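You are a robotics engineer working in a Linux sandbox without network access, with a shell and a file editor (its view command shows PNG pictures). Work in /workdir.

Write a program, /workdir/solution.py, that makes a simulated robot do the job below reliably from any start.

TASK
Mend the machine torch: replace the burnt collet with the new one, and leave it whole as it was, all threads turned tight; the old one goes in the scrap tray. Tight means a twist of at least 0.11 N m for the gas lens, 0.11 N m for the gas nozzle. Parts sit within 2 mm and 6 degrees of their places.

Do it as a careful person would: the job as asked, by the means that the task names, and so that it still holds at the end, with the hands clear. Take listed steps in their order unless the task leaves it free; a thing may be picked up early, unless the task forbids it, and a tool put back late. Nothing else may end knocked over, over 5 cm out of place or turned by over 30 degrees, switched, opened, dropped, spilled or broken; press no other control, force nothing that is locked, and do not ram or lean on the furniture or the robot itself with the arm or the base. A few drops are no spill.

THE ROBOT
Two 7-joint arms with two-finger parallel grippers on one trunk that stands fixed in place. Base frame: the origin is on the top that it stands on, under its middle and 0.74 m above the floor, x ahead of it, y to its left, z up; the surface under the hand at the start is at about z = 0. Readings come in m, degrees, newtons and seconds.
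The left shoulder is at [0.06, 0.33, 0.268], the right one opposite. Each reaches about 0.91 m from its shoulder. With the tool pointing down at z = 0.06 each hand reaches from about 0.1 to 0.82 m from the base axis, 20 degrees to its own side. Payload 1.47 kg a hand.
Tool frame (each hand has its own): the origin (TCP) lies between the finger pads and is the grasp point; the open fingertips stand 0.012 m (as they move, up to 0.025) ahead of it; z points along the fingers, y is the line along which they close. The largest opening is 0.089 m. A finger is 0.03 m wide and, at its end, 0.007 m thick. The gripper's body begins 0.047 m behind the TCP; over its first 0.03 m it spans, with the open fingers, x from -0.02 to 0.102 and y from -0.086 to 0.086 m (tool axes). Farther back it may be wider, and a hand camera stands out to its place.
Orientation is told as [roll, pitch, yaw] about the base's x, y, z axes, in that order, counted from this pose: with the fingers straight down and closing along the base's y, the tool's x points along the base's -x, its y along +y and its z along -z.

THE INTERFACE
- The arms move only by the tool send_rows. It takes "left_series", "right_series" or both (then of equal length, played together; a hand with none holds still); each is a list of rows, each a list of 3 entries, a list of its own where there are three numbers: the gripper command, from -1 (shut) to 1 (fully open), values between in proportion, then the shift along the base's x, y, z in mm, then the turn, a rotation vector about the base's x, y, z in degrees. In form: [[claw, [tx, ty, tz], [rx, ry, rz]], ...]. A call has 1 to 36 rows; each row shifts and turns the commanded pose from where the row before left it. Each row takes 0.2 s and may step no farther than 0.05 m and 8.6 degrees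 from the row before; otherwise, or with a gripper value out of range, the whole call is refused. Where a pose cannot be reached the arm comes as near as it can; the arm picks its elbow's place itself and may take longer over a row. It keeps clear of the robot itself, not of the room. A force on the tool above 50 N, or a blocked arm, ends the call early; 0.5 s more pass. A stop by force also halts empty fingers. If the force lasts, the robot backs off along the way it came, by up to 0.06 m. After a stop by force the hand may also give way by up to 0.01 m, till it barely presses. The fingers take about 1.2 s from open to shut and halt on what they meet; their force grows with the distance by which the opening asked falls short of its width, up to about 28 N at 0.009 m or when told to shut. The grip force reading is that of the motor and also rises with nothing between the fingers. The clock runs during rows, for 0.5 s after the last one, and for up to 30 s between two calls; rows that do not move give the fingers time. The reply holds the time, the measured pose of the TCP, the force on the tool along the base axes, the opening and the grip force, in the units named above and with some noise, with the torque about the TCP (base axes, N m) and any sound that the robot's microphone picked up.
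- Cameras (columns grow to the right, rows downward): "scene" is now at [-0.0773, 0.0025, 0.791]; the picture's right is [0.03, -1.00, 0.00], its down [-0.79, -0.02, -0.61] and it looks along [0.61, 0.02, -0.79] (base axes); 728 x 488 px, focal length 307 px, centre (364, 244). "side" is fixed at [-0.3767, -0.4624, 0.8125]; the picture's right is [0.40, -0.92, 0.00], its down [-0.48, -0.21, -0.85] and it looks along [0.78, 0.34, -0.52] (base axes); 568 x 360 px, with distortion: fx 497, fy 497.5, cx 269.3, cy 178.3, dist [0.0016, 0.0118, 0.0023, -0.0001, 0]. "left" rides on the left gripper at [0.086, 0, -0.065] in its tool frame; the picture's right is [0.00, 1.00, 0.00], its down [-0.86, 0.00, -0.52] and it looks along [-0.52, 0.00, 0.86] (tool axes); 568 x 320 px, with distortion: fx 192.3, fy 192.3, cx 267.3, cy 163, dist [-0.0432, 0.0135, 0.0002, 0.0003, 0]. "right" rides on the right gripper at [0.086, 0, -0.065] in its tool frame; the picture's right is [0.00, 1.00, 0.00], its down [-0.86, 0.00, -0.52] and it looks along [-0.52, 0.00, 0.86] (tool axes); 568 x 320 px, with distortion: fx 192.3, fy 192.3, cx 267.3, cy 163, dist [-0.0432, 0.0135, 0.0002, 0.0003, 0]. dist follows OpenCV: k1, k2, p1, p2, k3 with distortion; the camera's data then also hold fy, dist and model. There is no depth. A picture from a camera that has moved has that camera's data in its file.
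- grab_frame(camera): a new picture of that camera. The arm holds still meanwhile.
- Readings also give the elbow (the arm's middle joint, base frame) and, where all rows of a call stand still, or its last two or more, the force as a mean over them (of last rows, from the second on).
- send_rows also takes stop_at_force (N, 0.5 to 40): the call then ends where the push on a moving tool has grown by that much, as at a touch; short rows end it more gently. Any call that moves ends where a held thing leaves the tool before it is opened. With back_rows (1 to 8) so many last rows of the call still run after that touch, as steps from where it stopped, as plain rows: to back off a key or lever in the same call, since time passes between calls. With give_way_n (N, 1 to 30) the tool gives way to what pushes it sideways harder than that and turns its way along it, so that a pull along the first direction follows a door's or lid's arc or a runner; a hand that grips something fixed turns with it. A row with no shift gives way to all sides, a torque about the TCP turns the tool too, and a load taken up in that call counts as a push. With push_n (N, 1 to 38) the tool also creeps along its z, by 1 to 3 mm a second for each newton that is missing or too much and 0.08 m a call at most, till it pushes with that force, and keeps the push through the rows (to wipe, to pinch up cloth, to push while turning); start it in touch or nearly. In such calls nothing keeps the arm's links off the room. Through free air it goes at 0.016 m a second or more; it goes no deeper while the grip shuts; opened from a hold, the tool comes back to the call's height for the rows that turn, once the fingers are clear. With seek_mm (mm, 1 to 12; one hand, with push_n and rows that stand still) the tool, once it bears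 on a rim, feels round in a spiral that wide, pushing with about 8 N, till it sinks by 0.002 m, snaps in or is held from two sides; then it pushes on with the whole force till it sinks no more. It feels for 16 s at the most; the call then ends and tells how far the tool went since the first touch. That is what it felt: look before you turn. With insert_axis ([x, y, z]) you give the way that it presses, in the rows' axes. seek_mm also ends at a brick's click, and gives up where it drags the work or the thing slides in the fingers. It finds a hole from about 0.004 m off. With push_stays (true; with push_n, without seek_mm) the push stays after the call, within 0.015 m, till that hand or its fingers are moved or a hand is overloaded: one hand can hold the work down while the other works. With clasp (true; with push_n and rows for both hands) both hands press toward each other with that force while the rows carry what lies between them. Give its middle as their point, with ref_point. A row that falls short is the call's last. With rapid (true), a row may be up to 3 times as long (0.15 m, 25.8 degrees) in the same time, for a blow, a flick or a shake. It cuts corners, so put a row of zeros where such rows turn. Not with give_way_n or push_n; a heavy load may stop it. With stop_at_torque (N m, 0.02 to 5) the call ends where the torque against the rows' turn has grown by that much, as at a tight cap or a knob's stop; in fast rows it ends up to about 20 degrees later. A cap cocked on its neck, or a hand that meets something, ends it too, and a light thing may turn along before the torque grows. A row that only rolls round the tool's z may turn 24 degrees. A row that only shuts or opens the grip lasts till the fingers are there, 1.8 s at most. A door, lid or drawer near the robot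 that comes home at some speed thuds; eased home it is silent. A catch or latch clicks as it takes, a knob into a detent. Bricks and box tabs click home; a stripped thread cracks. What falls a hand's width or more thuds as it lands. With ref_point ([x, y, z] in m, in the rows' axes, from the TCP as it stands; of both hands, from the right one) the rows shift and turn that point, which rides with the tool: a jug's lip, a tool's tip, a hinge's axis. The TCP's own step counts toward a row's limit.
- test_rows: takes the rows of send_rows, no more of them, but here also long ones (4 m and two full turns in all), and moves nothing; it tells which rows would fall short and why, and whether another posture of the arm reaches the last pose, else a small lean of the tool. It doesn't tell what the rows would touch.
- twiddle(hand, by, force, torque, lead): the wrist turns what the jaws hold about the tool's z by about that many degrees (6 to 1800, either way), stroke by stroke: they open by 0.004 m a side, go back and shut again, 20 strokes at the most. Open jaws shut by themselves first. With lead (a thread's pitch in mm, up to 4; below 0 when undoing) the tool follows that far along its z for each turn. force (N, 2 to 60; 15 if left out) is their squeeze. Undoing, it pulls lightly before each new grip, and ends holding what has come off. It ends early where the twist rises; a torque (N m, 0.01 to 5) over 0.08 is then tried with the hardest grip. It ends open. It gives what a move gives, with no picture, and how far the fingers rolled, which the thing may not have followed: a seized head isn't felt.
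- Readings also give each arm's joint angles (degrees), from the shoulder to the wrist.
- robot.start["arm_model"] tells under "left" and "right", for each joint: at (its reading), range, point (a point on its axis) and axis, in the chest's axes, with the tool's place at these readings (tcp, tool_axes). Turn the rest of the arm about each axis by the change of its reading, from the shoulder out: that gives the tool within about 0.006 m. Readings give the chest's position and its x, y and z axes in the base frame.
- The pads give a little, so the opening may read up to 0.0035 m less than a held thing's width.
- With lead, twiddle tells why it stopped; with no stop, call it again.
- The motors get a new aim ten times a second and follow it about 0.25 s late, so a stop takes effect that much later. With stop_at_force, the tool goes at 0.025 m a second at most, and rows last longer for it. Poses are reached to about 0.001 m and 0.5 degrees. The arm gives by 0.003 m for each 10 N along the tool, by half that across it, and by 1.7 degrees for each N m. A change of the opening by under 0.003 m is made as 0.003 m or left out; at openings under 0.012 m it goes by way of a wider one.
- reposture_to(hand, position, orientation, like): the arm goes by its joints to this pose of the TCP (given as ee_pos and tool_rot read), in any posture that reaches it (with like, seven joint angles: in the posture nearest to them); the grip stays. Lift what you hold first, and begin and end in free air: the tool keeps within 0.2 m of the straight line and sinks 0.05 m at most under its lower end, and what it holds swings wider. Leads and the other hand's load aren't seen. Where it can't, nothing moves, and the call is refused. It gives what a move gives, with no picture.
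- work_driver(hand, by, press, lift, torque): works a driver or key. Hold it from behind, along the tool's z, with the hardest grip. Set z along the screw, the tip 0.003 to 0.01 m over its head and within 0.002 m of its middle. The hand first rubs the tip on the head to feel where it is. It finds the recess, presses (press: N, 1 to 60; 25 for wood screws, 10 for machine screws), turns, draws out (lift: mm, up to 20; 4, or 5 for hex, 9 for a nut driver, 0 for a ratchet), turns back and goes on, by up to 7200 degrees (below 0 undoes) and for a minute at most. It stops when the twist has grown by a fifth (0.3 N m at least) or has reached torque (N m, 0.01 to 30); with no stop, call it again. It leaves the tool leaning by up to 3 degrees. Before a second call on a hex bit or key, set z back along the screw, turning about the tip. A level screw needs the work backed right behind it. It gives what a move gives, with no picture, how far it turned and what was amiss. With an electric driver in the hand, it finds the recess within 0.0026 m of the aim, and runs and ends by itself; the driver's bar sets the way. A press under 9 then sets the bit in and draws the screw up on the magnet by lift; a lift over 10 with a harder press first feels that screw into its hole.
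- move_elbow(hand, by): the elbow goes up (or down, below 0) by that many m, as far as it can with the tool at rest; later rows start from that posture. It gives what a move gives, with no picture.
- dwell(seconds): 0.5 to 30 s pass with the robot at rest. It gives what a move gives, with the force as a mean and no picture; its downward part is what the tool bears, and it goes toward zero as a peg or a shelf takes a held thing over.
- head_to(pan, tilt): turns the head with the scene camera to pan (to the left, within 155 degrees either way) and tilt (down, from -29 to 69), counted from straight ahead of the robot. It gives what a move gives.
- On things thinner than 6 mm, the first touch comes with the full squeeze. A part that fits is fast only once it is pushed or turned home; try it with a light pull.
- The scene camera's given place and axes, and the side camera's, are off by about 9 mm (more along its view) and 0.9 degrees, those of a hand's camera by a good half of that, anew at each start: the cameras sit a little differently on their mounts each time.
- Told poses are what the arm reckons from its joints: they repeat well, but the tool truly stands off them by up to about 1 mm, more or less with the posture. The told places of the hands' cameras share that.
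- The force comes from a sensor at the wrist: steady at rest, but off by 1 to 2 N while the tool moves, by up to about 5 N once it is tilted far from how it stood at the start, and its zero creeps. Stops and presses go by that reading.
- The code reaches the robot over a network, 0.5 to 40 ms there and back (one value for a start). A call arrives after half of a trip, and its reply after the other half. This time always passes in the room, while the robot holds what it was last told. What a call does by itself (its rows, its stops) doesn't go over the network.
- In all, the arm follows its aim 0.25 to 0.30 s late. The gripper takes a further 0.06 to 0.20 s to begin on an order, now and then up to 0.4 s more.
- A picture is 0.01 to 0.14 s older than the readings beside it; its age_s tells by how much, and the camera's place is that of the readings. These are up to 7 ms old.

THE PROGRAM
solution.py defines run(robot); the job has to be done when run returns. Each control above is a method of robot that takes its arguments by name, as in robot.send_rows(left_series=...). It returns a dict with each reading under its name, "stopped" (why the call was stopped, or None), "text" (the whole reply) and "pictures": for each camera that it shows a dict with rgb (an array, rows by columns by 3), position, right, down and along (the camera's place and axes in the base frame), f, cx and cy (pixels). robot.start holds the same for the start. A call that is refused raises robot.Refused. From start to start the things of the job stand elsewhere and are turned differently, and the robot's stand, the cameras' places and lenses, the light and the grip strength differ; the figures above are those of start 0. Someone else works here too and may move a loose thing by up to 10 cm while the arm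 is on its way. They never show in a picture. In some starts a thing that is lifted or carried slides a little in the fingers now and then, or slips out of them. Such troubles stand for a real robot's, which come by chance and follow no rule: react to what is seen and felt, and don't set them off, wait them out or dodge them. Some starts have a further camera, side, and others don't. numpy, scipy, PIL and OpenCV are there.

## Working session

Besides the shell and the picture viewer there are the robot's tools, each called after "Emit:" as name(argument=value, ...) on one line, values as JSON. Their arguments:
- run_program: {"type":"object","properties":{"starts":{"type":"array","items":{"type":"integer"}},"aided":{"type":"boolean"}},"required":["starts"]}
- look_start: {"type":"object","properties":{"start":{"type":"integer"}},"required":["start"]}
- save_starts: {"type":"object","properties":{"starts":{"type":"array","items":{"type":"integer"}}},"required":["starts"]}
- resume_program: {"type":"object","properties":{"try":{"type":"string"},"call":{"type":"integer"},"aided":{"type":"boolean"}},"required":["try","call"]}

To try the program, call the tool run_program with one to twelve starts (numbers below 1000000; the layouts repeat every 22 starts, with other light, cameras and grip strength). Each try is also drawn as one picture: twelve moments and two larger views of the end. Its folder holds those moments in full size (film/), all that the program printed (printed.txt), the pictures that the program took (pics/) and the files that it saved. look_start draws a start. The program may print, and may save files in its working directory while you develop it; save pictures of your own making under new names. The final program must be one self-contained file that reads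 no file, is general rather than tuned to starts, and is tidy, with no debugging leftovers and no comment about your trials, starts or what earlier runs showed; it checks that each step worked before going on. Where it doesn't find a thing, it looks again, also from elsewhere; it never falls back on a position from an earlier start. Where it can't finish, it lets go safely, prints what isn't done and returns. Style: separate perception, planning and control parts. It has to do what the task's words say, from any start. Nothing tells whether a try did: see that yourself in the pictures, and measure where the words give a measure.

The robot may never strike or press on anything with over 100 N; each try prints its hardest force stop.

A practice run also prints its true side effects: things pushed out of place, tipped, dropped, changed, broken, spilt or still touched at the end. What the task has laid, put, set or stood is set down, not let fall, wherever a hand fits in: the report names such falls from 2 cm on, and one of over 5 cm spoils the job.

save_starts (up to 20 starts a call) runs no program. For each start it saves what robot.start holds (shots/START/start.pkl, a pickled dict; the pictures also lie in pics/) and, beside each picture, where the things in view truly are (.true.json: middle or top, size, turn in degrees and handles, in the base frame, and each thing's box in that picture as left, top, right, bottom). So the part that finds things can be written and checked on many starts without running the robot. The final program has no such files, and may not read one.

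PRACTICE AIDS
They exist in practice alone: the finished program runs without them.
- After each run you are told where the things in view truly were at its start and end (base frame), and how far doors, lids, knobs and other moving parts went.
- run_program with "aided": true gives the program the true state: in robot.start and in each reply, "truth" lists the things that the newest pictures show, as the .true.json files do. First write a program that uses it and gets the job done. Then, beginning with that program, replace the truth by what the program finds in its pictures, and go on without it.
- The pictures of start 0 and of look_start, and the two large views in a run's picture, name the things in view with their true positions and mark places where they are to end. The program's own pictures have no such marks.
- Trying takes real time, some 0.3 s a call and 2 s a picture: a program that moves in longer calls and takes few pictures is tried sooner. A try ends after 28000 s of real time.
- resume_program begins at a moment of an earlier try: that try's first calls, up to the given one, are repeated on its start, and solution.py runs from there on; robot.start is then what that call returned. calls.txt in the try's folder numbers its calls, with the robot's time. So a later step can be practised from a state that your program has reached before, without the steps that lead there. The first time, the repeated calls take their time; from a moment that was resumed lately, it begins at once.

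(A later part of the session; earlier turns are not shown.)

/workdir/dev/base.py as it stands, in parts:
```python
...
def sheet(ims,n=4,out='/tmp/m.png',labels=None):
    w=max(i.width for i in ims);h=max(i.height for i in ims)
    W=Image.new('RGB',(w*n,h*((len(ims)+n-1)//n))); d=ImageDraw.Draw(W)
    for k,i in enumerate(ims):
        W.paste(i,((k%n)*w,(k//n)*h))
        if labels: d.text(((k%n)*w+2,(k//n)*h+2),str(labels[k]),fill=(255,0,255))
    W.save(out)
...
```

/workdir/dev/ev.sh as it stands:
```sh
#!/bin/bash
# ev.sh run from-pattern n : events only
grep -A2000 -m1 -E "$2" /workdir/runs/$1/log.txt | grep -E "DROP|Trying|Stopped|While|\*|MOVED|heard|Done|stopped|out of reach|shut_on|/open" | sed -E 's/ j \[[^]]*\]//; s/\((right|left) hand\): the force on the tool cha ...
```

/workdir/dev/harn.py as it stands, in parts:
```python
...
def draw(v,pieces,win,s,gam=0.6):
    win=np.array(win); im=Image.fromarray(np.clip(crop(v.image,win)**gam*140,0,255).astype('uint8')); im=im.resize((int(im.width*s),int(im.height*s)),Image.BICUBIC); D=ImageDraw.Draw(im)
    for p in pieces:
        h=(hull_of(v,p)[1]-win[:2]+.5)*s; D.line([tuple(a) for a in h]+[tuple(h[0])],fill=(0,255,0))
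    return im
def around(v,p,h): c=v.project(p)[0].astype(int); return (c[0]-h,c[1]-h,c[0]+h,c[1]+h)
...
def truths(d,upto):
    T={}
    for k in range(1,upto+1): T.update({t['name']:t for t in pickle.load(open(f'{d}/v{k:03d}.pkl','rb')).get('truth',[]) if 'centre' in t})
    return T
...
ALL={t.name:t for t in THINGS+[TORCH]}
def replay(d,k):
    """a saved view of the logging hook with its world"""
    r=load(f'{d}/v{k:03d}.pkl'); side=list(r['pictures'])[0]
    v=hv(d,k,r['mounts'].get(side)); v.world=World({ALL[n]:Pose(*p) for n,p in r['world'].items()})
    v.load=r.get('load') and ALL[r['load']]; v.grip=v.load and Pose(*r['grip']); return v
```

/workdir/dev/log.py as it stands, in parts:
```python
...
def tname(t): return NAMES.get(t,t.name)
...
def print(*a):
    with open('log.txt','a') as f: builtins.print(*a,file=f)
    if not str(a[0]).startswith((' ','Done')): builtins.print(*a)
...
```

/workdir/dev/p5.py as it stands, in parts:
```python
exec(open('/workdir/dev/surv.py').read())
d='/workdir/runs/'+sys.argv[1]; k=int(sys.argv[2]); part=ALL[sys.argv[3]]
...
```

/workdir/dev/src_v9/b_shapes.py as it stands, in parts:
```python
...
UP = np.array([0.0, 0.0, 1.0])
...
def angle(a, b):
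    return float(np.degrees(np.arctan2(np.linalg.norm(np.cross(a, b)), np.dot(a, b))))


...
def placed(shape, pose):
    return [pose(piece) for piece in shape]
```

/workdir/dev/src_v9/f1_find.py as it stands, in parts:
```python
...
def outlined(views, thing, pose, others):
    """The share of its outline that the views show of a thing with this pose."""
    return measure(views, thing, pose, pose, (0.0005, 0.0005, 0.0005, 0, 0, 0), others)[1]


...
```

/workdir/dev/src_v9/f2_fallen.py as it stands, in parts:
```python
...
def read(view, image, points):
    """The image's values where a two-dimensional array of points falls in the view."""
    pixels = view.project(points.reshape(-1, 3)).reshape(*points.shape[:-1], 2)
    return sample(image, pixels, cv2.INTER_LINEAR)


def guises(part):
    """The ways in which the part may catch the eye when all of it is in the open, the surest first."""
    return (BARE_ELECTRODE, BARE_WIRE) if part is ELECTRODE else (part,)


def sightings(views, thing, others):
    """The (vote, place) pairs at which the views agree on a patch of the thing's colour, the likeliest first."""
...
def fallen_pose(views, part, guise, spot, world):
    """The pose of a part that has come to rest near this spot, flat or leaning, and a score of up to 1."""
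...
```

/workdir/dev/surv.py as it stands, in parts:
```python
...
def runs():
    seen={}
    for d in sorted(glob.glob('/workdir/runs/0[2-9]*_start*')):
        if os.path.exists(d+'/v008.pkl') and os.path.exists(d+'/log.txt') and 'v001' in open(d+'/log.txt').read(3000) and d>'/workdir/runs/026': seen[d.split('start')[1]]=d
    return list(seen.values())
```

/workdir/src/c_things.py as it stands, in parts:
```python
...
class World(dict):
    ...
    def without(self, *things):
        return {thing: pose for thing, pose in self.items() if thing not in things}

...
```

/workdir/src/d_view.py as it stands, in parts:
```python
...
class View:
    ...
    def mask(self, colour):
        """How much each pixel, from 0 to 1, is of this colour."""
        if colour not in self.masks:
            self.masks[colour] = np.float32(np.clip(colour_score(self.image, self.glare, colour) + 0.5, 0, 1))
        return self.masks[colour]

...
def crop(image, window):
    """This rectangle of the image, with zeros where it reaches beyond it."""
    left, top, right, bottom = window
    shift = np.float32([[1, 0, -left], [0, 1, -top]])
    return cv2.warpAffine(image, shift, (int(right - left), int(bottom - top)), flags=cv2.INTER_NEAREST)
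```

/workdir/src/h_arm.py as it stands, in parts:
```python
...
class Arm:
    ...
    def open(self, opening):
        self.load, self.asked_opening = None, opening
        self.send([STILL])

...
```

Emit:
run_program(starts=[967489,449088,959086,320461,520027,999100,149886,707763,23628,281727,119665,698801], aided=true)

```text
start 967489: the program ran to its end; ended at 540 s after 333 calls; force stops 0; side effects: none; picture: runs/042_start967489/film.png
truly, at the start (base frame, m): insulator ring middle [0.513, 0.265, 0.088], turned 45.0 degrees; new collet middle [0.441, 0.057, 0.016], turned 124.0 degrees; wire guide middle [0.537, 0.289, 0.12], turned 45.0 degrees; gas nozzle middle [0.513, 0.265, 0.118], turned 45.0 degrees; scrap top [0.298, 0.193, 0.004], turned 33.0 degrees; leaflet middle [0.463, 0.548, 0.133], turned 35.0 degrees; slotted block middle [0.477, 0.017, 0.014], turned 54.0 degrees; spares holder middle [0.375, 0.134, 0.015], turned 45.0 degrees
truly, at the end (base frame, m): insulator ring middle [0.513, 0.265, 0.088], turned 45.0 degrees; new collet middle [0.513, 0.265, 0.102], turned 143.0 degrees; wire guide middle [0.537, 0.289, 0.12], turned 45.0 degrees; gas nozzle middle [0.513, 0.265, 0.118], turned 57.0 degrees; burnt collet middle [0.297, 0.193, 0.02], turned 2.0 degrees; scrap top [0.298, 0.193, 0.004], turned 33.0 degrees; leaflet middle [0.463, 0.548, 0.133], turned 35.0 degrees

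start 449088: the program ran to its end; ended at 608 s after 347 calls; force stops 0; side effects: none; picture: runs/042_start449088/film.png
truly, at the start (base frame, m): insulator ring middle [0.225, -0.1, 0.088], turned -90.0 degrees; new collet middle [0.165, 0.004, 0.016], turned -131.0 degrees; wire guide middle [0.225, -0.134, 0.12], turned -90.0 degrees; gas lens middle [0.225, -0.1, 0.112], turned -90.0 degrees; gas nozzle middle [0.225, -0.1, 0.118], turned -90.0 degrees; scrap top [0.35, 0.11, 0.004], turned -90.0 degrees; leaflet middle [0.542, -0.099, 0.133], turned -84.0 degrees; scrap tray middle [0.35, 0.11, 0.013], turned -90.0 degrees; spares holder middle [0.23, 0.09, 0.015], turned -90.0 degrees
truly, at the end (base frame, m): insulator ring middle [0.225, -0.1, 0.088], turned -90.0 degrees; new collet middle [0.225, -0.1, 0.102], turned -70.0 degrees; wire guide middle [0.225, -0.134, 0.12], turned -90.0 degrees; gas nozzle middle [0.225, -0.1, 0.118], turned -94.0 degrees; burnt collet middle [0.351, 0.111, 0.02], turned 8.0 degrees; scrap top [0.35, 0.11, 0.004], turned -90.0 degrees

start 959086: the program ran to its end; ended at 578 s after 335 calls; force stops 0; side effects: none; picture: runs/042_start959086/film.png
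truly, at the start (base frame, m): insulator ring middle [0.6, -0.025, 0.088], turned 0.0 degrees; new collet middle [0.542, -0.162, 0.016], turned 90.0 degrees; wire guide middle [0.634, -0.025, 0.12], turned 0.0 degrees; gas nozzle middle [0.6, -0.025, 0.118], turned 0.0 degrees; scrap top [0.39, 0.1, 0.004], turned 0.0 degrees; scrap tray middle [0.39, 0.1, 0.013], turned 0.0 degrees; spares holder middle [0.41, -0.02, 0.015], turned 0.0 degrees; slotted block middle [0.4, -0.175, 0.014], turned 9.0 degrees
truly, at the end (base frame, m): insulator ring middle [0.6, -0.025, 0.088], turned 0.0 degrees; new collet middle [0.6, -0.024, 0.102], turned 90.0 degrees; wire guide middle [0.634, -0.025, 0.12], turned 0.0 degrees; gas nozzle middle [0.6, -0.025, 0.118], turned 5.0 degrees; burnt collet middle [0.39, 0.099, 0.02], turned 70.0 degrees; scrap top [0.39, 0.1, 0.004], turned 0.0 degrees

start 320461: the program ran to its end; ended at 581 s after 336 calls; force stops 0; side effects: none; picture: runs/042_start320461/film.png
truly, at the start (base frame, m): insulator ring middle [0.407, -0.371, 0.088], turned -45.0 degrees; new collet middle [0.396, -0.262, 0.016], turned 32.0 degrees; pointed tungsten electrode middle [0.407, -0.371, 0.118], turned -45.0 degrees; wire guide middle [0.43, -0.395, 0.12], turned -45.0 degrees; gas lens middle [0.407, -0.371, 0.112], turned -45.0 degrees; gas nozzle middle [0.407, -0.371, 0.118], turned -45.0 degrees; scrap top [0.346, -0.134, 0.004], turned -45.0 degrees; leaflet middle [0.684, -0.272, 0.133], turned -53.0 degrees; scrap tray middle [0.346, -0.134, 0.013], turned -45.0 degrees; spares holder middle [0.276, -0.233, 0.015], turned -45.0 degrees
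truly, at the end (base frame, m): insulator ring middle [0.407, -0.371, 0.088], turned -45.0 degrees; new collet middle [0.407, -0.371, 0.102], turned 18.0 degrees; pointed tungsten electrode middle [0.407, -0.371, 0.118], turned -30.0 degrees; wire guide middle [0.43, -0.395, 0.12], turned -45.0 degrees; gas lens middle [0.407, -0.371, 0.112], turned -48.0 degrees; gas nozzle middle [0.407, -0.371, 0.118], turned -34.0 degrees; burnt collet middle [0.346, -0.134, 0.02], turned -2.0 degrees; scrap top [0.346, -0.134, 0.004], turned -45.0 degrees

start 520027: the program ran to its end; ended at 570 s after 329 calls; force stops 0; side effects: none; picture: runs/042_start520027/film.png
truly, at the start (base frame, m): insulator ring middle [0.6, -0.025, 0.088], turned 0.0 degrees; new collet middle [0.587, -0.129, 0.016], turned -166.0 degrees; wire guide middle [0.634, -0.025, 0.12], turned 0.0 degrees; gas nozzle middle [0.6, -0.025, 0.118], turned 0.0 degrees; scrap top [0.39, 0.1, 0.004], turned 0.0 degrees; slotted block middle [0.4, -0.175, 0.014], turned 9.0 degrees; spares holder middle [0.41, -0.02, 0.015], turned 0.0 degrees; scrap tray middle [0.39, 0.1, 0.013], turned 0.0 degrees
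truly, at the end (base frame, m): new collet middle [0.6, -0.025, 0.102], turned -151.0 degrees; wire guide middle [0.634, -0.025, 0.12], turned 1.0 degrees; gas nozzle middle [0.6, -0.025, 0.118], turned 8.0 degrees; burnt collet middle [0.391, 0.1, 0.02], turned 67.0 degrees; scrap top [0.39, 0.1, 0.004], turned 0.0 degrees

start 999100: the program ran to its end; ended at 593 s after 337 calls; force stops 0; side effects: none; picture: runs/042_start999100/film.png
truly, at the start (base frame, m): insulator ring middle [0.225, -0.1, 0.088], turned -90.0 degrees; new collet middle [0.327, -0.181, 0.016], turned 80.0 degrees; pointed tungsten electrode middle [0.225, -0.1, 0.118], turned -90.0 degrees; wire guide middle [0.225, -0.134, 0.12], turned -90.0 degrees; gas nozzle middle [0.225, -0.1, 0.118], turned -90.0 degrees; scrap top [0.35, 0.11, 0.004], turned -90.0 degrees; leaflet middle [0.553, -0.033, 0.133], turned -81.0 degrees; scrap tray middle [0.35, 0.11, 0.013], turned -90.0 degrees; spares holder middle [0.23, 0.09, 0.015], turned -90.0 degrees; slotted block middle [0.075, 0.1, 0.014], turned -81.0 degrees
truly, at the end (base frame, m): insulator ring middle [0.225, -0.1, 0.088], turned -90.0 degrees; new collet middle [0.225, -0.1, 0.102], turned 132.0 degrees; wire guide middle [0.225, -0.134, 0.12], turned -90.0 degrees; gas nozzle middle [0.225, -0.1, 0.118], turned -84.0 degrees; burnt collet middle [0.349, 0.11, 0.02], turned -152.0 degrees; scrap top [0.35, 0.11, 0.004], turned -90.0 degrees

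start 149886: the program ran to its end; ended at 569 s after 333 calls; force stops 0; side effects: none; picture: runs/042_start149886/film.png
truly, at the start (base frame, m): insulator ring middle [0.6, -0.075, 0.088], turned 0.0 degrees; new collet middle [0.429, -0.155, 0.016], turned -41.0 degrees; wire guide middle [0.634, -0.075, 0.12], turned 0.0 degrees; gas nozzle middle [0.6, -0.075, 0.118], turned 0.0 degrees; scrap top [0.39, 0.05, 0.004], turned 0.0 degrees; slotted block middle [0.4, -0.225, 0.014], turned 9.0 degrees; scrap tray middle [0.39, 0.05, 0.013], turned 0.0 degrees; spares holder middle [0.41, -0.07, 0.015], turned 0.0 degrees; leaflet middle [0.598, 0.224, 0.133], turned 1.0 degrees
truly, at the end (base frame, m): insulator ring middle [0.6, -0.075, 0.088], turned 0.0 degrees; new collet middle [0.6, -0.075, 0.102], turned -116.0 degrees; wire guide middle [0.634, -0.075, 0.12], turned 0.0 degrees; gas nozzle middle [0.6, -0.075, 0.118], turned -6.0 degrees; burnt collet middle [0.39, 0.05, 0.02], turned 62.0 degrees; scrap top [0.39, 0.05, 0.004], turned 0.0 degrees

start 707763: the program ran to its end; ended at 943 s after 556 calls; force stops 0; side effects: none; picture: runs/042_start707763/film.png
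truly, at the start (base frame, m): insulator ring middle [0.65, -0.075, 0.088], turned 0.0 degrees; new collet middle [0.554, 0.008, 0.016], turned -46.0 degrees; wire guide middle [0.684, -0.075, 0.12], turned 0.0 degrees; gas nozzle middle [0.65, -0.075, 0.118], turned 0.0 degrees; scrap top [0.44, 0.05, 0.004], turned 0.0 degrees; scrap tray middle [0.44, 0.05, 0.013], turned 0.0 degrees; slotted block middle [0.45, -0.225, 0.014], turned 9.0 degrees; spares holder middle [0.46, -0.07, 0.015], turned 0.0 degrees
truly, at the end (base frame, m): new collet middle [0.65, -0.075, 0.102], turned 58.0 degrees; wire guide middle [0.684, -0.075, 0.12], turned 0.0 degrees; gas lens middle [0.65, -0.075, 0.112], turned -13.0 degrees; gas nozzle middle [0.65, -0.075, 0.118], turned -22.0 degrees; burnt collet middle [0.441, 0.049, 0.02], turned 65.0 degrees; scrap top [0.44, 0.05, 0.004], turned 0.0 degrees
Trying again, since the fingers have missed the gas lens.
Trying again, since the gas lens has left the fingers.

start 23628: the program ran to its end; ended at 763 s after 445 calls; force stops 0; side effects: none; picture: runs/042_start23628/film.png
truly, at the start (base frame, m): new collet middle [0.429, -0.155, 0.016], turned -41.0 degrees; wire guide middle [0.634, -0.075, 0.12], turned 0.0 degrees; gas nozzle middle [0.6, -0.075, 0.118], turned 0.0 degrees; scrap top [0.39, 0.05, 0.004], turned 0.0 degrees; scrap tray middle [0.39, 0.05, 0.013], turned 0.0 degrees; leaflet middle [0.598, 0.224, 0.133], turned 1.0 degrees; slotted block middle [0.4, -0.225, 0.014], turned 9.0 degrees; spares holder middle [0.41, -0.07, 0.015], turned 0.0 degrees
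truly, at the end (base frame, m): new collet middle [0.6, -0.075, 0.102], turned -120.0 degrees; wire guide middle [0.634, -0.075, 0.12], turned 0.0 degrees; gas nozzle middle [0.6, -0.075, 0.118], turned 8.0 degrees; burnt collet middle [0.404, 0.055, 0.009], turned 108.0 degrees; scrap top [0.416, 0.06, 0.004], turned 9.0 degrees
Trying again, since the electrode has left the fingers.
Trying again, since the gas lens has left the fingers.

start 281727: the program ran to its end; ended at 570 s after 337 calls; force stops 0; side effects: none; picture: runs/042_start281727/film.png
truly, at the start (base frame, m): insulator ring middle [0.513, 0.265, 0.088], turned 45.0 degrees; new collet middle [0.441, 0.057, 0.016], turned 124.0 degrees; wire guide middle [0.537, 0.289, 0.12], turned 45.0 degrees; gas nozzle middle [0.513, 0.265, 0.118], turned 45.0 degrees; scrap top [0.298, 0.193, 0.004], turned 33.0 degrees; leaflet middle [0.463, 0.548, 0.133], turned 35.0 degrees; slotted block middle [0.477, 0.017, 0.014], turned 54.0 degrees; spares holder middle [0.375, 0.134, 0.015], turned 45.0 degrees; scrap tray middle [0.298, 0.193, 0.013], turned 33.0 degrees
truly, at the end (base frame, m): insulator ring middle [0.513, 0.265, 0.088], turned 45.0 degrees; new collet middle [0.513, 0.265, 0.102], turned 141.0 degrees; wire guide middle [0.537, 0.289, 0.12], turned 45.0 degrees; gas nozzle middle [0.513, 0.265, 0.118], turned 55.0 degrees; burnt collet middle [0.297, 0.194, 0.02], turned 2.0 degrees; scrap top [0.298, 0.193, 0.004], turned 33.0 degrees; leaflet middle [0.463, 0.548, 0.133], turned 35.0 degrees

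start 119665: the program ran to its end; ended at 591 s after 337 calls; force stops 0; side effects: none; picture: runs/042_start119665/film.png
truly, at the start (base frame, m): insulator ring middle [0.6, -0.075, 0.088], turned 0.0 degrees; new collet middle [0.324, -0.145, 0.016], turned -155.0 degrees; wire guide middle [0.634, -0.075, 0.12], turned 0.0 degrees; gas nozzle middle [0.6, -0.075, 0.118], turned 0.0 degrees; scrap top [0.39, 0.05, 0.004], turned 0.0 degrees; slotted block middle [0.4, -0.225, 0.014], turned 9.0 degrees; scrap tray middle [0.39, 0.05, 0.013], turned 0.0 degrees; spares holder middle [0.41, -0.07, 0.015], turned 0.0 degrees
truly, at the end (base frame, m): insulator ring middle [0.6, -0.075, 0.088], turned 0.0 degrees; new collet middle [0.6, -0.075, 0.102], turned 142.0 degrees; wire guide middle [0.633, -0.075, 0.12], turned 0.0 degrees; gas nozzle middle [0.6, -0.075, 0.118], turned 9.0 degrees; burnt collet middle [0.39, 0.049, 0.02], turned 62.0 degrees; scrap top [0.39, 0.05, 0.004], turned 0.0 degrees

start 698801: the program ran to its end; ended at 590 s after 355 calls; force stops 0; side effects: none; picture: runs/042_start698801/film.png
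truly, at the start (base frame, m): insulator ring middle [0.6, 0.075, 0.088], turned 180.0 degrees; new collet middle [0.678, -0.006, 0.016], turned 92.0 degrees; wire guide middle [0.566, 0.075, 0.12], turned 180.0 degrees; gas nozzle middle [0.6, 0.075, 0.118], turned 180.0 degrees; scrap top [0.788, -0.028, 0.004], turned -170.0 degrees; leaflet middle [0.678, -0.243, 0.133], turned -174.0 degrees
truly, at the end (base frame, m): insulator ring middle [0.6, 0.075, 0.088], turned 180.0 degrees; new collet middle [0.6, 0.075, 0.102], turned 135.0 degrees; pointed tungsten electrode middle [0.599, 0.075, 0.118], turned -166.0 degrees; wire guide middle [0.567, 0.075, 0.12], turned 180.0 degrees; gas lens middle [0.6, 0.075, 0.112], turned -176.0 degrees; gas nozzle middle [0.6, 0.075, 0.118], turned -170.0 degrees; scrap top [0.788, -0.028, 0.004], turned -170.0 degrees
```

```bash
cd /workdir && dev/ev.sh 042_start23628 "Done: unscrew the gas lens" 200 165 | grep -vE "/open|check_grip|refine True|shut_on" | head -24; echo; dev/ev.sh 042_start707763 "Done: fit the electrode" 200 165 | grep -vE "/open|check_grip|refine True|rewind" | head -30
```

```text
Done: unscrew the gas lens.
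      r insert/feel/follow 9 t 269.1 p [0.4607, -0.0694, 0.0707] r [0.0, 0.0, -150.2] F [0.3, -0.1, 0.4] w 0.004 stopped in row 7 TOUCH
Done: pull the electrode out.
      r lower/feel/follow 11 t 291.8 p [0.3908, 0.0505, 0.0508] r [-0.1, 0.0, -89.7] F [-0.2, -0.1, 0.5] w 0.0123 stopped in row 6 TOUCH
Done: put the burnt collet in the scrap tray.
      r insert/feel/follow 12 t 312.6 p [0.6011, -0.075, 0.1329] r [0.0, 0.1, -150.0] F [-0.3, 0.1, 0.5] w 0.0123 stopped in row 11 TOUCH
Done: fit the new collet.
   * measure_lean True electrode at [ 0.4597 -0.0698  0.006 ] yaw 0.0 lean 0.6 ERR [ 0.5 -0.  -0.5] tyaw 0.0 ttilt 0
      r pick/feel/follow 8 t 330.3 p [0.4595, -0.07, 0.1025] r [-0.4, 0.2, -150.3] F [-0.2, -0.2, -0.1] w 0.0 stopped in row 8 (right hand): the held thing left the 
Trying again, since the electrode has left the fingers.
   * find_part True electrode at [ 0.4601 -0.0696  0.006 ] yaw 0.0 lean 0.3 ERR [ 0.2  0.5 -0.5] tyaw 3.0 ttilt 0
   * measure_lean True electrode at [ 0.4602 -0.0697  0.006 ] yaw -0.0 lean 0.3 ERR [ 0.4  0.4 -0.5] tyaw 3.0 ttilt 0
      r insert/feel/follow 11 t 394.2 p [0.6013, -0.0746, 0.149] r [-0.1, -0.1, -149.6] F [-0.4, 0.0, 0.7] w 0.004 stopped in row 10 TOUCH
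Done: fit the electrode.
      r travel/go/follow 22 t 411.5 p [0.3002, -0.0598, 0.1894] r [0.1, -0.1, -127.5] F [0.0, 0.1, 0.0] w 0.0 heard: thud | stopped in row 9 (right hand): the held t
Trying again, since the gas lens has left the fingers.
   MOVED burnt collet [0.391, 0.05, 0.02] [0.404, 0.055, 0.009] 108.0 85
   MOVED scrap tray [0.39, 0.05, 0.013] [0.416, 0.06, 0.013] 9.0 0
   MOVED gas lens [0.2, -0.055, 0.013] [0.215, 0.172, 0.011] 128.0 90
   * KNOCK scrap tray at [ 0.3903  0.0497 -0.    ] yaw 0.5 lean 0.0 ERR [-25.7 -10.3  -0.5] tyaw 9.0 ttilt 0 -> scrap tray at [ 0.4171  0.0617 -0.    ] yaw 8.7 lean 
   * find_part True gas lens at [0.2047 0.1641 0.011 ] yaw 28.6 lean 90.0 ERR [-0.1  0.2  0. ] tyaw 128.0 ttilt 90
      r lower/feel/follow 11 t 469.4 p [0.2007, 0.1053, 0.0263] r [0.0, -0.2, 158.6] F [-0.2, 0.1, 0.5] w 0.0216 stopped in row 7 TOUCH
   * find_part True gas lens at [0.1893 0.1105 0.011 ] yaw -20.3 lean 90.0 ERR [ 0.5  0.  -0. ] tyaw 69.0 ttilt 90
      r pick/feel/follow 8 t 504.8 p [0.2208, 0.0992, 0.0261] r [0.1, 54.9, -20.1] F [-0.1, -0.1, 0.9] w 0.042 stopped in row 8 TOUCH

Done: fit the electrode.
      r transfer/pick/shut_on 1 t 344.4 p [0.2502, 0.0872, 0.0307] r [0.0, 0.0, -120.0] F [-0.4, 0.5, -0.1] w 0.0 
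Trying again, since the fingers have missed the gas lens.
   MOVED gas lens [0.251, 0.088, 0.013] [0.275, 0.172, 0.013] 35.0 0
   * MISSES gas lens at [0.2505 0.0878 0.    ] yaw 30.0 lean 0.0 ERR [-24.5 -84.2  -0. ] tyaw 35.0 ttilt 0
   * find_loose False gas lens at [0.2505 0.0878 0.    ] yaw 30.0 lean 0.0 ERR [-24.5 -84.2  -0. ] tyaw 35.0 ttilt 0
   * find_part True gas lens at [0.2744 0.1721 0.    ] yaw 35.0 lean 0.0 ERR [-0.6  0.1 -0. ] tyaw 35.0 ttilt 0
      r transfer/pick/shut_on 1 t 398.1 p [0.2742, 0.172, 0.0303] r [0.1, 0.0, -114.9] F [-0.5, 0.2, 0.0] w 0.0223 
      r travel/go/follow 24 t 401.7 p [0.274, 0.172, 0.1483] r [0.1, 0.2, -114.8] F [0.1, 0.1, 0.5] w 0.0 stopped in row 4 (right hand): the held thing left the tool
Trying again, since the gas lens has left the fingers.
   * find_part False gas lens
   * find_part False gas lens
   * find_part False gas lens
   * find_part False gas lens
   * find_part False gas lens
   * KNOCK leaflet at [0.7413 0.2065 0.    ] yaw 6.8 lean 0.0 ERR [ 4.3  1.5 -0.5] tyaw 6.0 ttilt 0 -> leaflet at [0.7364 0.2058 0.    ] yaw 5.5 lean 0.0 ERR [-0.6  
   * find_part False gas lens
   * calibrate True torch at [ 0.6507 -0.0761  0.    ] yaw -0.4 lean 0.0 ERR [ 0.7 -1.1]
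   * find_part False gas lens
   * find_part False gas lens
   * MISSES slotted block at [ 0.4481 -0.225  -0.    ] yaw 9.2 lean 0.0
   * find_loose False slotted block at [ 0.4481 -0.225  -0.    ] yaw 9.2 lean 0.0
   * MISSES gas nozzle at [ 0.2494 -0.0524  0.    ] yaw 30.0 lean 0.0 ERR [-0.6  1.6 -0. ] tyaw 47.0 ttilt 0
   * find_loose False gas nozzle at [ 0.2494 -0.0524  0.    ] yaw 30.0 lean 0.0 ERR [-0.6  1.6 -0. ] tyaw 47.0 ttilt 0
   * find_part True gas lens at [0.2612 0.1781 0.    ] yaw -67.2 lean 0.0 ERR [0.2 0.1 0. ] tyaw 32.0 ttilt 0
      r transfer/pick/shut_on 1 t 709.2 p [0.2602, 0.1777, 0.0303] r [-0.1, 0.0, -111.5] F [-0.1, 0.0, -0.3] w 0.022 
      r insert/feel/follow 20 t 722.1 p [0.6509, -0.0742, 0.137] r [0.0, -0.1, -149.6] F [-0.8, 0.1, 0.2] w 0.022 stopped in row 17 TOUCH
      r put/insert/seek 2 t 727.9 p [0.6498, -0.075, 0.1335] r [0.0, -0.5, -149.4] F [-0.3, 0.0, 0.7] w 0.0216 the right tool went since the first touch: [-0.0012, -
      r put/screw_on/roll 35 t 790.6 p [0.6494, -0.0744, 0.1285] r [0.2, -0.3, 123.7] F [-0.4, 0.5, 0.2] w 0.0223 stopped in row 30 (right hand): the torque grew by 
Done: screw the gas lens on.
```

```bash
cd /workdir && awk '/gas lens has left/{f=1} f' runs/042_start707763/log.txt | grep -vE "^      [lr] .*(rewind|roll)" | sed -E 's/ j \[[^]]*\]//; s/ e \[[^]]*\]//; s/ F \[.*//' | awk '/^      [lr] /{last=$0; next} /^   v/{print $1,$2,$3,"|",substr(last,index(last," p ")); next} {print substr($0,1,120)}' | head -64 | cut -c1-130; cat src/f2_fallen.py | sed -n 1,75p
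```

```text
Trying again, since the gas lens has left the fingers.
v040 right look_at |  p [0.3542, 0.1295, 0.2303] r [0.1, 0.1, 152.0]
v041 right look_at |  p [0.3098, 0.2561, 0.2301] r [0.2, 0.1, -113.0]
v042 right look_at |  p [0.278, 0.1717, 0.1146] r [0.2, 0.2, 153.7]
v043 right look_at |  p [0.268, 0.1978, 0.1143] r [0.0, 0.3, -111.4]
   * find_part False gas lens cpu 6.2
v044 right look_at |  p [0.5111, 0.1103, 0.2298] r [0.1, -0.1, 137.9]
v045 right look_at |  p [0.4613, 0.1953, 0.2599] r [0.1, 0.0, -127.0]
v046 right look_at |  p [0.3673, 0.2211, 0.2297] r [-0.1, -0.1, -32.4]
v047 right look_at |  p [0.4976, 0.1229, 0.2016] r [0.1, 0.1, 137.6]
v048 right look_at |  p [0.4585, 0.1909, 0.2622] r [-0.1, 0.2, -127.4]
v049 right look_at |  p [0.4279, 0.1824, 0.1113] r [-0.1, 0.0, -32.1]
   * find_part False gas lens cpu 0.0
v050 right look_at |  p [0.4232, 0.2196, 0.2603] r [0.0, -0.2, 150.6]
v051 right look_at |  p [0.34, 0.2791, 0.2294] r [0.0, -0.1, -114.3]
v052 right look_at |  p [0.3692, 0.2969, 0.1121] r [0.1, 0.0, 150.4]
v053 right look_at |  p [0.3521, 0.3049, 0.1117] r [0.0, 0.0, -114.5]
v054 right look_at |  p [0.3355, 0.3124, 0.1118] r [0.0, 0.2, -19.6]
   * find_part False gas lens cpu 0.1
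v055 right look_at |  p [0.2763, 0.2938, 0.2303] r [0.3, 0.0, 164.3]
v056 right look_at |  p [0.2767, 0.2938, 0.2324] r [0.3, 0.0, 164.3]
v057 right look_at |  p [0.1932, 0.1557, 0.2296] r [0.0, 0.0, 170.5]
v058 right look_at |  p [0.1934, 0.1568, 0.2321] r [-0.1, 0.0, 170.5]
v059 right look_at |  p [0.2711, -0.0137, 0.2297] r [0.0, 0.0, 155.6]
v060 right look_at |  p [0.22, 0.1109, 0.23] r [0.1, -0.1, -109.4]
v061 right look_at |  p [0.2058, 0.0165, 0.112] r [0.3, 0.0, 155.6]
v062 right look_at |  p [0.1955, 0.0425, 0.1115] r [-0.1, 0.0, -109.5]
v063 right look_at |  p [0.1703, 0.03, 0.1121] r [0.1, 0.1, -14.7]
   * find_part False gas lens cpu 0.0
v064 right look_at |  p [0.4234, -0.0395, 0.2298] r [0.1, -0.1, 135.7]
v065 right look_at |  p [0.4179, 0.0948, 0.2302] r [0.1, -0.1, -129.6]
v066 right look_at |  p [0.2847, 0.0767, 0.23] r [0.3, -0.1, -34.5]
v067 right look_at |  p [0.372, 0.0118, 0.1119] r [0.1, 0.1, 135.3]
v068 right look_at |  p [0.3711, 0.0396, 0.1119] r [0.0, 0.0, -129.5]
v069 right look_at |  p [0.3434, 0.0359, 0.1115] r [0.2, 0.0, -34.7]
   * find_part False gas lens cpu 0.0
v070 right look_at |  p [0.6073, 0.0567, 0.23] r [-0.1, 0.2, 127.7]
v071 right look_at |  p [0.5554, 0.1192, 0.2304] r [0.0, 0.2, -137.3]
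v072 right look_at |  p [0.4593, 0.1797, 0.2896] r [0.1, 0.2, -42.0]
   * KNOCK leaflet at [0.7413 0.2065 0.    ] yaw 6.8 lean 0.0 ERR [ 4.3  1.5 -0.5] tyaw 6.0 ttilt 0 -> leaflet at [0.736
v073 right look_at |  p [0.5993, 0.0911, 0.1717] r [0.1, 0.0, 128.0]
v074 right look_at |  p [0.4562, 0.1761, 0.2917] r [-0.1, -0.2, -42.3]
   * find_part False gas lens cpu 0.0
v075 right look_at |  p [0.4719, 0.1645, 0.2901] r [0.1, 0.0, 144.3]
v076 right look_at |  p [0.3497, 0.2773, 0.2302] r [0.0, 0.0, -25.6]
v077 left look_round |  p [0.6128, -0.048, 0.2303] r [0.3, 0.1, 40.5]
v078 left look_round |  p [0.6245, -0.0568, 0.1901] r [-0.1, 0.0, 95.7]
v079 left look_round |  p [0.6083, -0.0449, 0.2506] r [0.1, 0.1, 145.4]
v080 left look_round |  p [0.6247, -0.0569, 0.1906] r [0.0, 0.1, -164.4]
v081 left look_round |  p [0.6124, -0.0482, 0.2301] r [0.2, -0.1, -109.4]
   * calibrate True torch at [ 0.6507 -0.0761  0.    ] yaw -0.4 lean 0.0 ERR [ 0.7 -1.1] cpu 0.8
v082 left look_at |  p [0.516, 0.3948, 0.1123] r [0.1, 0.2, 95.0]
v083 left look_at |  p [0.5328, 0.4162, 0.1124] r [0.1, 0.1, -170.0]
v084 left look_at |  p [0.5095, 0.4311, 0.1119] r [0.2, 0.0, -74.8]
   * find_part False gas lens cpu 0.0
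v085 left look_at |  p [0.3265, 0.438, 0.2303] r [0.0, -0.1, 125.2]
v086 left look_at |  p [0.3431, 0.5712, 0.2303] r [0.3, -0.1, -139.7]
v087 left look_at |  p [0.2092, 0.5762, 0.2306] r [0.3, 0.0, -44.9]
v088 left look_at |  p [0.2847, 0.497, 0.1122] r [0.4, 0.2, 125.2]
v089 left look_at |  p [0.2883, 0.5249, 0.1124] r [0.3, 0.0, -139.9]
v090 left look_at |  p [0.2605, 0.5253, 0.1125] r [0.1, 0.1, -44.6]
   * find_part False gas lens cpu 0.0
v091 left look_at |  p [0.0, 0.516, 0.2603] r [0.2, 0.2, -72.3]
   * MISSES slotted block at [ 0.4481 -0.225  -0.    ] yaw 9.2 lean 0.0
def lookalikes(thing, colour):
    """The pieces of a thing that may pass for this colour."""
    vivid = colour in ("navy", "pink")
    if thing is LEAFLET or (isinstance(thing, Part) and not vivid):
        return thing.shape
    marks = [flat for flats in thing.marks.values() for flat in flats] if colour == "wiry" else []
    return [*thing.painted.get(colour, ()), *(() if vivid else thing.plain), *marks]


def flanks(view, things, window):
    """Where the view shows the sides of these things and not their tops."""
    pieces = [pose(piece) for thing, pose in things.items() for piece in thing.painted[thing.colour]]
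    tops = [piece[piece[:, 2] > piece[:, 2].max() - 0.0005] for piece in pieces]
    return np.max([view.stencil([piece], window) - view.stencil([top], window) for piece, top in zip(pieces, tops)], 0)


def evidence(view, colour, others):
    """For each pixel, from -1 to 1, how much it tells of a thing of this colour that is none of the others."""
    window = (0, 0, *view.image.shape[1::-1])
    alike = [pose(piece) for other, pose in others.items() for piece in lookalikes(other, colour)]
    unsure = np.maximum(view.stencil(view.own + alike, window), flanks(view, others, window) if colour == "wiry" else 0)
    unsure = cv2.dilate(unsure, np.ones((5, 5), np.uint8))
    hidden = view.stencil([piece for other in others.items() for piece in view.showing(*other, window)], window)
    return np.pad(((1 - unsure) * np.maximum(2 * view.mask(colour) - 1, 0.7 * hidden - 1))[1:-1, 1:-1], 1)


def read(view, image, points):
    """The image's values where a two-dimensional array of points falls in the view."""
    pixels = view.project(points.reshape(-1, 3)).reshape(*points.shape[:-1], 2)
    return sample(image, pixels, cv2.INTER_LINEAR)


def guises(part):
    """The ways in which the part may catch the eye when all of it is in the open, the surest first."""
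    return (BARE_ELECTRODE, BARE_WIRE) if part is ELECTRODE else (part,)


def sightings(views, thing, others):
    """The (vote, place) pairs at which the views agree on a patch of the thing's colour, the likeliest first."""
    size, found, spots = np.sqrt(thing.areas.sum()), [], []
    sides = np.ptp(np.vstack(thing.painted[thing.colour]), axis=0)
    ball = 0.3 * min(size, 1.5 * sides.min()) * np.vstack([np.eye(3), -np.eye(3), np.zeros(3)])
    signs = [(view, np.maximum(evidence(view, thing.colour, others), 0)) for view in views]
    for view, sign in signs:
        _, _, stats, middles = cv2.connectedComponentsWithStats((sign > 0.1).astype(np.uint8))
        for pixel, (_, _, width, height, area) in zip(middles[1:], stats[1:]):
            ray = np.vstack([view.lift(pixel, level) for level in np.arange(0.002, 0.15, 0.002)])
            scale = view.focal[0] / max(view.depth(ray[5]), 0.03)
            if 0.1 < area / (size * scale) ** 2 < 4 and np.hypot(width, height) > 0.25 * sides.max() * scale:
                votes = np.mean([read(*other, ray[:, None] + ball).mean(1) for other in signs], axis=0)
                votes *= 1 - 2 * ray[:, 2]
                found.append((votes.max(), np.average(ray, axis=0, weights=votes.astype(float) ** 8 + 1e-30)))
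    for vote, spot in sorted(found, key=lambda entry: -entry[0]):
        if all(np.linalg.norm(spot - other) > 0.015 for _, other in spots):
            spots.append((vote, spot))
    return spots


class Hunt:
    """A random search for the pose, however turned, in which a thing near a spot best covers its colours."""

    def __init__(self, views, thing, spot, others):
        self.views, self.thing, self.spot = views, thing, spot
        self.signs = {colour: [evidence(view, colour, others) for view in views] for colour in thing.skin}
        self.neighbours = [(other, pose.inverse()) for other, pose in others.items()
                           if other.distance(pose.inverse()([spot])) < 0.07]
        self.chance = np.random.default_rng(0)

    def cover(self, middles, turns, doubt=0.0):
        """For each pose: the area in view that covers the right colour less the rest, and all of that area.

        `doubt` is how much the area counts against it of which the pictures tell nothing.
        """
        axes, covered, whole = turns.as_matrix().transpose(0, 2, 1), 0.0, 0.0
        for colour, (points, normals) in self.thing.skin.items():
```

```bash
cd /workdir && sed -n 75,175p src/f2_fallen.py; cat > dev/s1.py <<'E'
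exec(open('/workdir/dev/surv.py').read())
d='/workdir/runs/'+sys.argv[1]; part=ALL[sys.argv[2]]; ks=list(map(int,sys.argv[3].split(',')))
vs=[replay(d,k) for k in ks]; W=vs[-1].world; others=W.without(part)
T=truths(d,ks[-1]); t=T[tname(part)]; print(t['centre'],t['yaw'],t['tilt'])
ims=[]
for guise in guises(part):
    S=sightings(vs,guise,others); print([(round(float(a),2),np.round(p,3).tolist()) for a,p in S[:4]])
    for a,p in S[:2]:
        pose,score=fallen_pose(vs,part,guise,p,W); print(' fit',pose.place,round(angle(pose.axes[:,2],UP)),round(score,2),'outl',round(outlined(vs,part,pose,others),2))
        ims+=[draw(v,placed(part.shape,pose),around(v,t['centre'],36),4) for v in vs]
        break
if not ims: ims=[draw(v,[],around(v,t['centre'],36),4) for v in vs]
ims+=[Image.fromarray(np.uint8(255*crop(v.mask(part.colour),around(v,t['centre'],36)))).resize((288,288)) for v in vs]
sheet(ims,6)
E
OMP_NUM_THREADS=1 python3 dev/s1.py 042_start707763 "gas lens" 42,43
```

```text
        for colour, (points, normals) in self.thing.skin.items():
            points, normals = middles[:, None] + (points - self.thing.middle) @ axes, normals @ axes
            sunk = np.zeros(points[:, ::8].shape[:2], bool)
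            for other, inward in self.neighbours:
                sunk |= other.distance(inward(points[:, ::8].reshape(-1, 3))).reshape(sunk.shape) < -0.0015
            for view, sign in zip(self.views, self.signs[colour]):
                toward = view.camera.place - self.spot
                facing = np.maximum(normals @ toward / np.linalg.norm(toward), 0)
                tells = read(view, sign, points)
                covered += (facing * (tells - doubt * (1 - np.abs(tells)))).sum(1) - 8 * sunk.sum(1)
                whole += facing.sum(1)
        return covered, whole

    def score(self, pose):
        return float(np.divide(*self.cover(pose([self.thing.middle]), Rotation.from_matrix([pose.axes])))[0])

    def best(self, doubt, count=2400):
        """Starts from many poses. Round by round, the better ones found families of poses ever nearer to them."""
        corners, size = np.vstack(self.thing.shape) - self.thing.middle, 1
        middles, turns = np.tile(self.spot, (count, 1)), Rotation.from_quat(self.chance.normal(size=(count, 4)))
        for stage in range(12):
            middles[:, 2] = np.maximum(middles[:, 2], -(corners @ turns.as_matrix()[:, 2].T).min(0) - 0.001)
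            families = self.cover(middles, turns, doubt)[0].reshape(-1, size)
            kept = np.argsort(-families.max(1))[:max(300 >> stage // 2, 12)]
            founders, size = kept * size + families.argmax(1)[kept], count // len(kept)
            parents, reach = np.repeat(founders, size), 0.8 ** stage * np.tile(np.linspace(0, 1, size), len(kept))
            shifts, spins = self.chance.normal(size=(2, len(parents), 3)) * reach[:, None]
            middles, turns = middles[parents] + 0.005 * shifts, Rotation.from_rotvec(0.3 * spins) * turns[parents]
        return Pose(middles[0], turns[0].as_matrix()) * Pose(-self.thing.middle)


def fallen_pose(views, part, guise, spot, world):
    """The pose of a part that has come to rest near this spot, flat or leaning, and a score of up to 1."""
    others = world.without(part)
    hunt, options = Hunt(views, guise, spot, others), []
    spread = (0.002, 0.002, 0.002, 5, 5, 5 if part.symmetry else 0)
    for doubt in (0.0, 0.5, 1.0):
        free = hunt.best(doubt)
        if part is ELECTRODE and free.axes[2, 2] < -0.7:    # it can't stand on its point
            free = free * Pose((0, 0, part.height), turn("y", 180))
        middle = free(part.middle)
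        flat = part.at_rest((*middle[:2], GROUNDS[world.bearer(middle)]), part.levelled(free, part.attitudes))
        if part is ELECTRODE:   # without its band, other things may pass for a leaning wire
            fits = [(flat if guise is BARE_WIRE else free, 0.0), (flat, 0.0)]
        else:
            fits = [measure(views, part, free, Pose(middle, free.axes), spread, others),
                    locate(views, part, flat, others)]
        options += [(hunt.score(pose) + share + favour, pose) for (pose, share), favour in zip(fits, (0, 0.15))]
    pose = max(options, key=lambda option: option[0])[1]
    return pose.raised(max(-part.bottom(pose), 0)), hunt.score(pose)


[0.261, 0.178, 0.013] 32.0 0
[(0.91, [0.261, 0.18, 0.005])]
 fit [0.2598 0.1783 0.008 ] 47 0.42 outl 0.31
```

View /tmp/m.png

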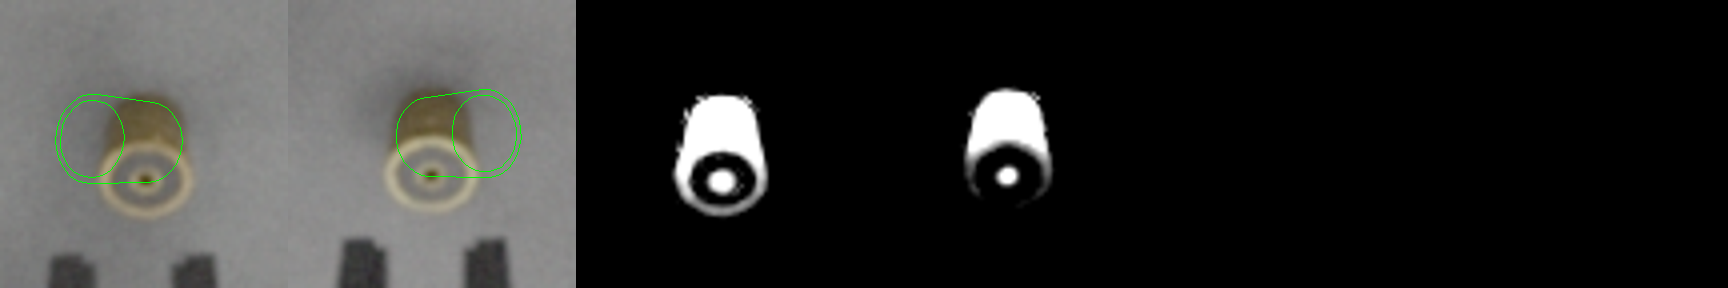

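```bash
cd /workdir && sed -n '/^class Part/,/^COLLET\|^GUIDE/p' src/c_things.py | head -80; sed -n '/^GUIDE/,/^ELECTRODE/p' src/c_things.py; cat dev/t3.py
```

```text
class Part(Thing):
    """A thing that belongs on the torch."""
    symmetry: float = 0
    seat: tuple = ()        # its origin in the torch's frame
    pinch: float = 0.0      # the fingertips' height over its foot in an upright grasp
    holds: tuple = ()       # how far from its foot it may be taken when it has fallen
    taper: float = 0.0      # how much narrower than its widest it may be there
    entry: float = 0.0      # how far over its seat it is free to move sideways
    thread: float = 0.0     # the length of its thread
    sides: tuple = (turn("y", 90),)     # how it is turned when it lies

    @property
    def attitudes(self):
        """Every way in which it may rest."""
        return np.eye(3), turn("y", 180), *self.sides

    def ends(self, direction):
        """Where fingers that shut along this direction of its own frame meet it."""
        reach = np.vstack(self.painted[self.colour]) @ direction
        return np.array([reach.min(), reach.max()])

    def span(self, direction):
        return float(np.ptp(self.ends(direction)))

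    def top(self, pose):
        return float(pose(np.vstack(self.shape))[:, 2].max())

    def bottom(self, pose):
        return float(pose(np.vstack(self.shape))[:, 2].min())

    def unspun(self, pose):
        """The same pose, with a round part spun about its axis till its y is level."""
        axis = pose.axes[:, 2]
        return pose if self.symmetry else Pose(pose.place, turn("z", heading(axis)) @ turn("y", angle(axis, UP)))

    def at_rest(self, spot, axes):
        """Its pose when it is turned like this and rests on a spot of level ground."""
        pose = Pose(axes=axes)
        return pose.shifted(np.subtract(spot, (*pose(self.middle)[:2], self.bottom(pose))))

    def levelled(self, pose, sides):
        """How it is turned once it has tipped from this pose onto the nearest of these sides."""
        axes = self.unspun(pose).axes
        return swung(max((axes @ side[2] for side in sides), key=lambda vector: vector[2]), UP) @ axes


THREAD_PITCH = 0.0015
COLLET = [lathed((0.0031, 0), (0.0043, 0.0012), (0.0043, 0.021)), lathed((0.0064, 0.021), (0.0064, 0.031))]
GUIDE = Part("wire guide",
             {"navy": [block((-0.012, 0.012), (-0.018, 0.018), (0, 0.026)),
                       block((-0.0044, 0.0059), (-0.005, 0.005), (0.026, 0.056))],
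              "brass": [rod((-0.005, 0.0527), (-0.0235, 0.061), 0.003)]},
             (rod((0.013, 0.0445), (0.006, 0.0477), 0.003), rod((-0.0235, 0.061), (-0.0385, 0.068), 0.002)),
             symmetry=360, seat=(0.047, 0, 0.085), pinch=0.010, holds=(0.014, 0.022, 0.006), entry=0.017,
             sides=(turn("y", 90), turn("y", -69), turn("x", 90), turn("x", -90)))
NOZZLE = Part("gas nozzle", {"pink": [lathed((0.018, 0), (0.018, 0.0374), (0.0105, 0.054))]},
              marks={"dark": [disc(0.007, 0, 0.054)]},
              seat=(0, 0, 0.091), pinch=0.011, holds=(0.022, 0.033, 0.008), entry=0.062, thread=0.0045)
LENS = Part("gas lens", {"brass": [lathed((0.011, 0), (0.011, 0.026))]}, (lathed((0.0095, 0.025), (0.0095, 0.026)),),
            {"grey": [disc(0.0095, 0, 0.026)]},
            seat=(0, 0, 0.099), pinch=0.006, holds=(0.013, 0.022, 0.004), entry=0.054, thread=0.0045)
ELECTRODE = Part("electrode", {"dim": [lathed((0.001, 0), (0.002, 0.0013), (0.002, 0.033), sides=12),
exec(open('/workdir/dev/cases.py').read())
from multiprocessing import Pool
cv2.setNumThreads(1)
C=pickle.load(open('/workdir/dev/cases.pkl','rb'))
def mid(th,p): c=np.vstack(th.shape); return p((c.min(0)+c.max(0))/2)
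def one(c):
    t=c['t']; part=ALL[c['name']]; t0=time.time()
    ws=views_of(c,'wide'); vs=views_of(c,'close'); W=World(ws[0].world.without(part)); others=dict(W)
    s=sightings(ws,guises(part)[0],others); s=[(v,p) for v,p in s if apart(p,c['near'])<0.35]; d=[np.linalg.norm(p-t['centre']) for _,p in s]
    k=next((i for i,x in enumerate(d) if x<0.04),None)
    txt=f"{c['id']} {c['name']} z {t['centre'][2]} far {apart(c['near'],t['centre']):.2f} wide rank {k} vote {None if k is None else round(float(s[k][0]),2)} others {[round(float(v),2) for i,(v,_) in enumerate(s) if d[i]>=0.04][:4]}"
    txt+=' sock '+str([round(agreement(vs,part,p,others,0.001)[0],2) for p in W.sockets(part) if apart(p.place,t['centre'])<0.15])
    txt+=' widesock '+str([round(agreement(ws,part,p,others,0.001)[0],2) for p in W.sockets(part) if apart(p.place,c['near'])<0.15])
    e=Eyes(None,W); ok=e.find_part(vs,part,np.array(t["centre"]),lambda p:True)
    if ok: fit=W[part]; txt+=f" err {np.round(1000*(mid(part,fit)-t['centre']),1)} tilt {angle(fit.axes[:,2],UP):.0f}/{t['tilt']} low {1000*part.bottom(fit):.1f}"
    else: txt+=' NOT FOUND'
    return txt+' %.1fs'%(time.time()-t0),ok and (c['id'],c['d'],part.name,{k.name:(p.place,p.axes) for k,p in W.items()})
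sel=[c for c in C if (len(sys.argv)<2 or c['name'] in sys.argv[1:])]
sel.sort(key=lambda c:c['name'])
out=[]
with Pool(2) as p:
    for txt,w in p.imap(one,sel):
        print(txt,flush=True)
        if w: out.append(w)
if len(sys.argv)<2: pickle.dump(out,open('/workdir/dev/fallen_worlds.pkl','wb'))
```

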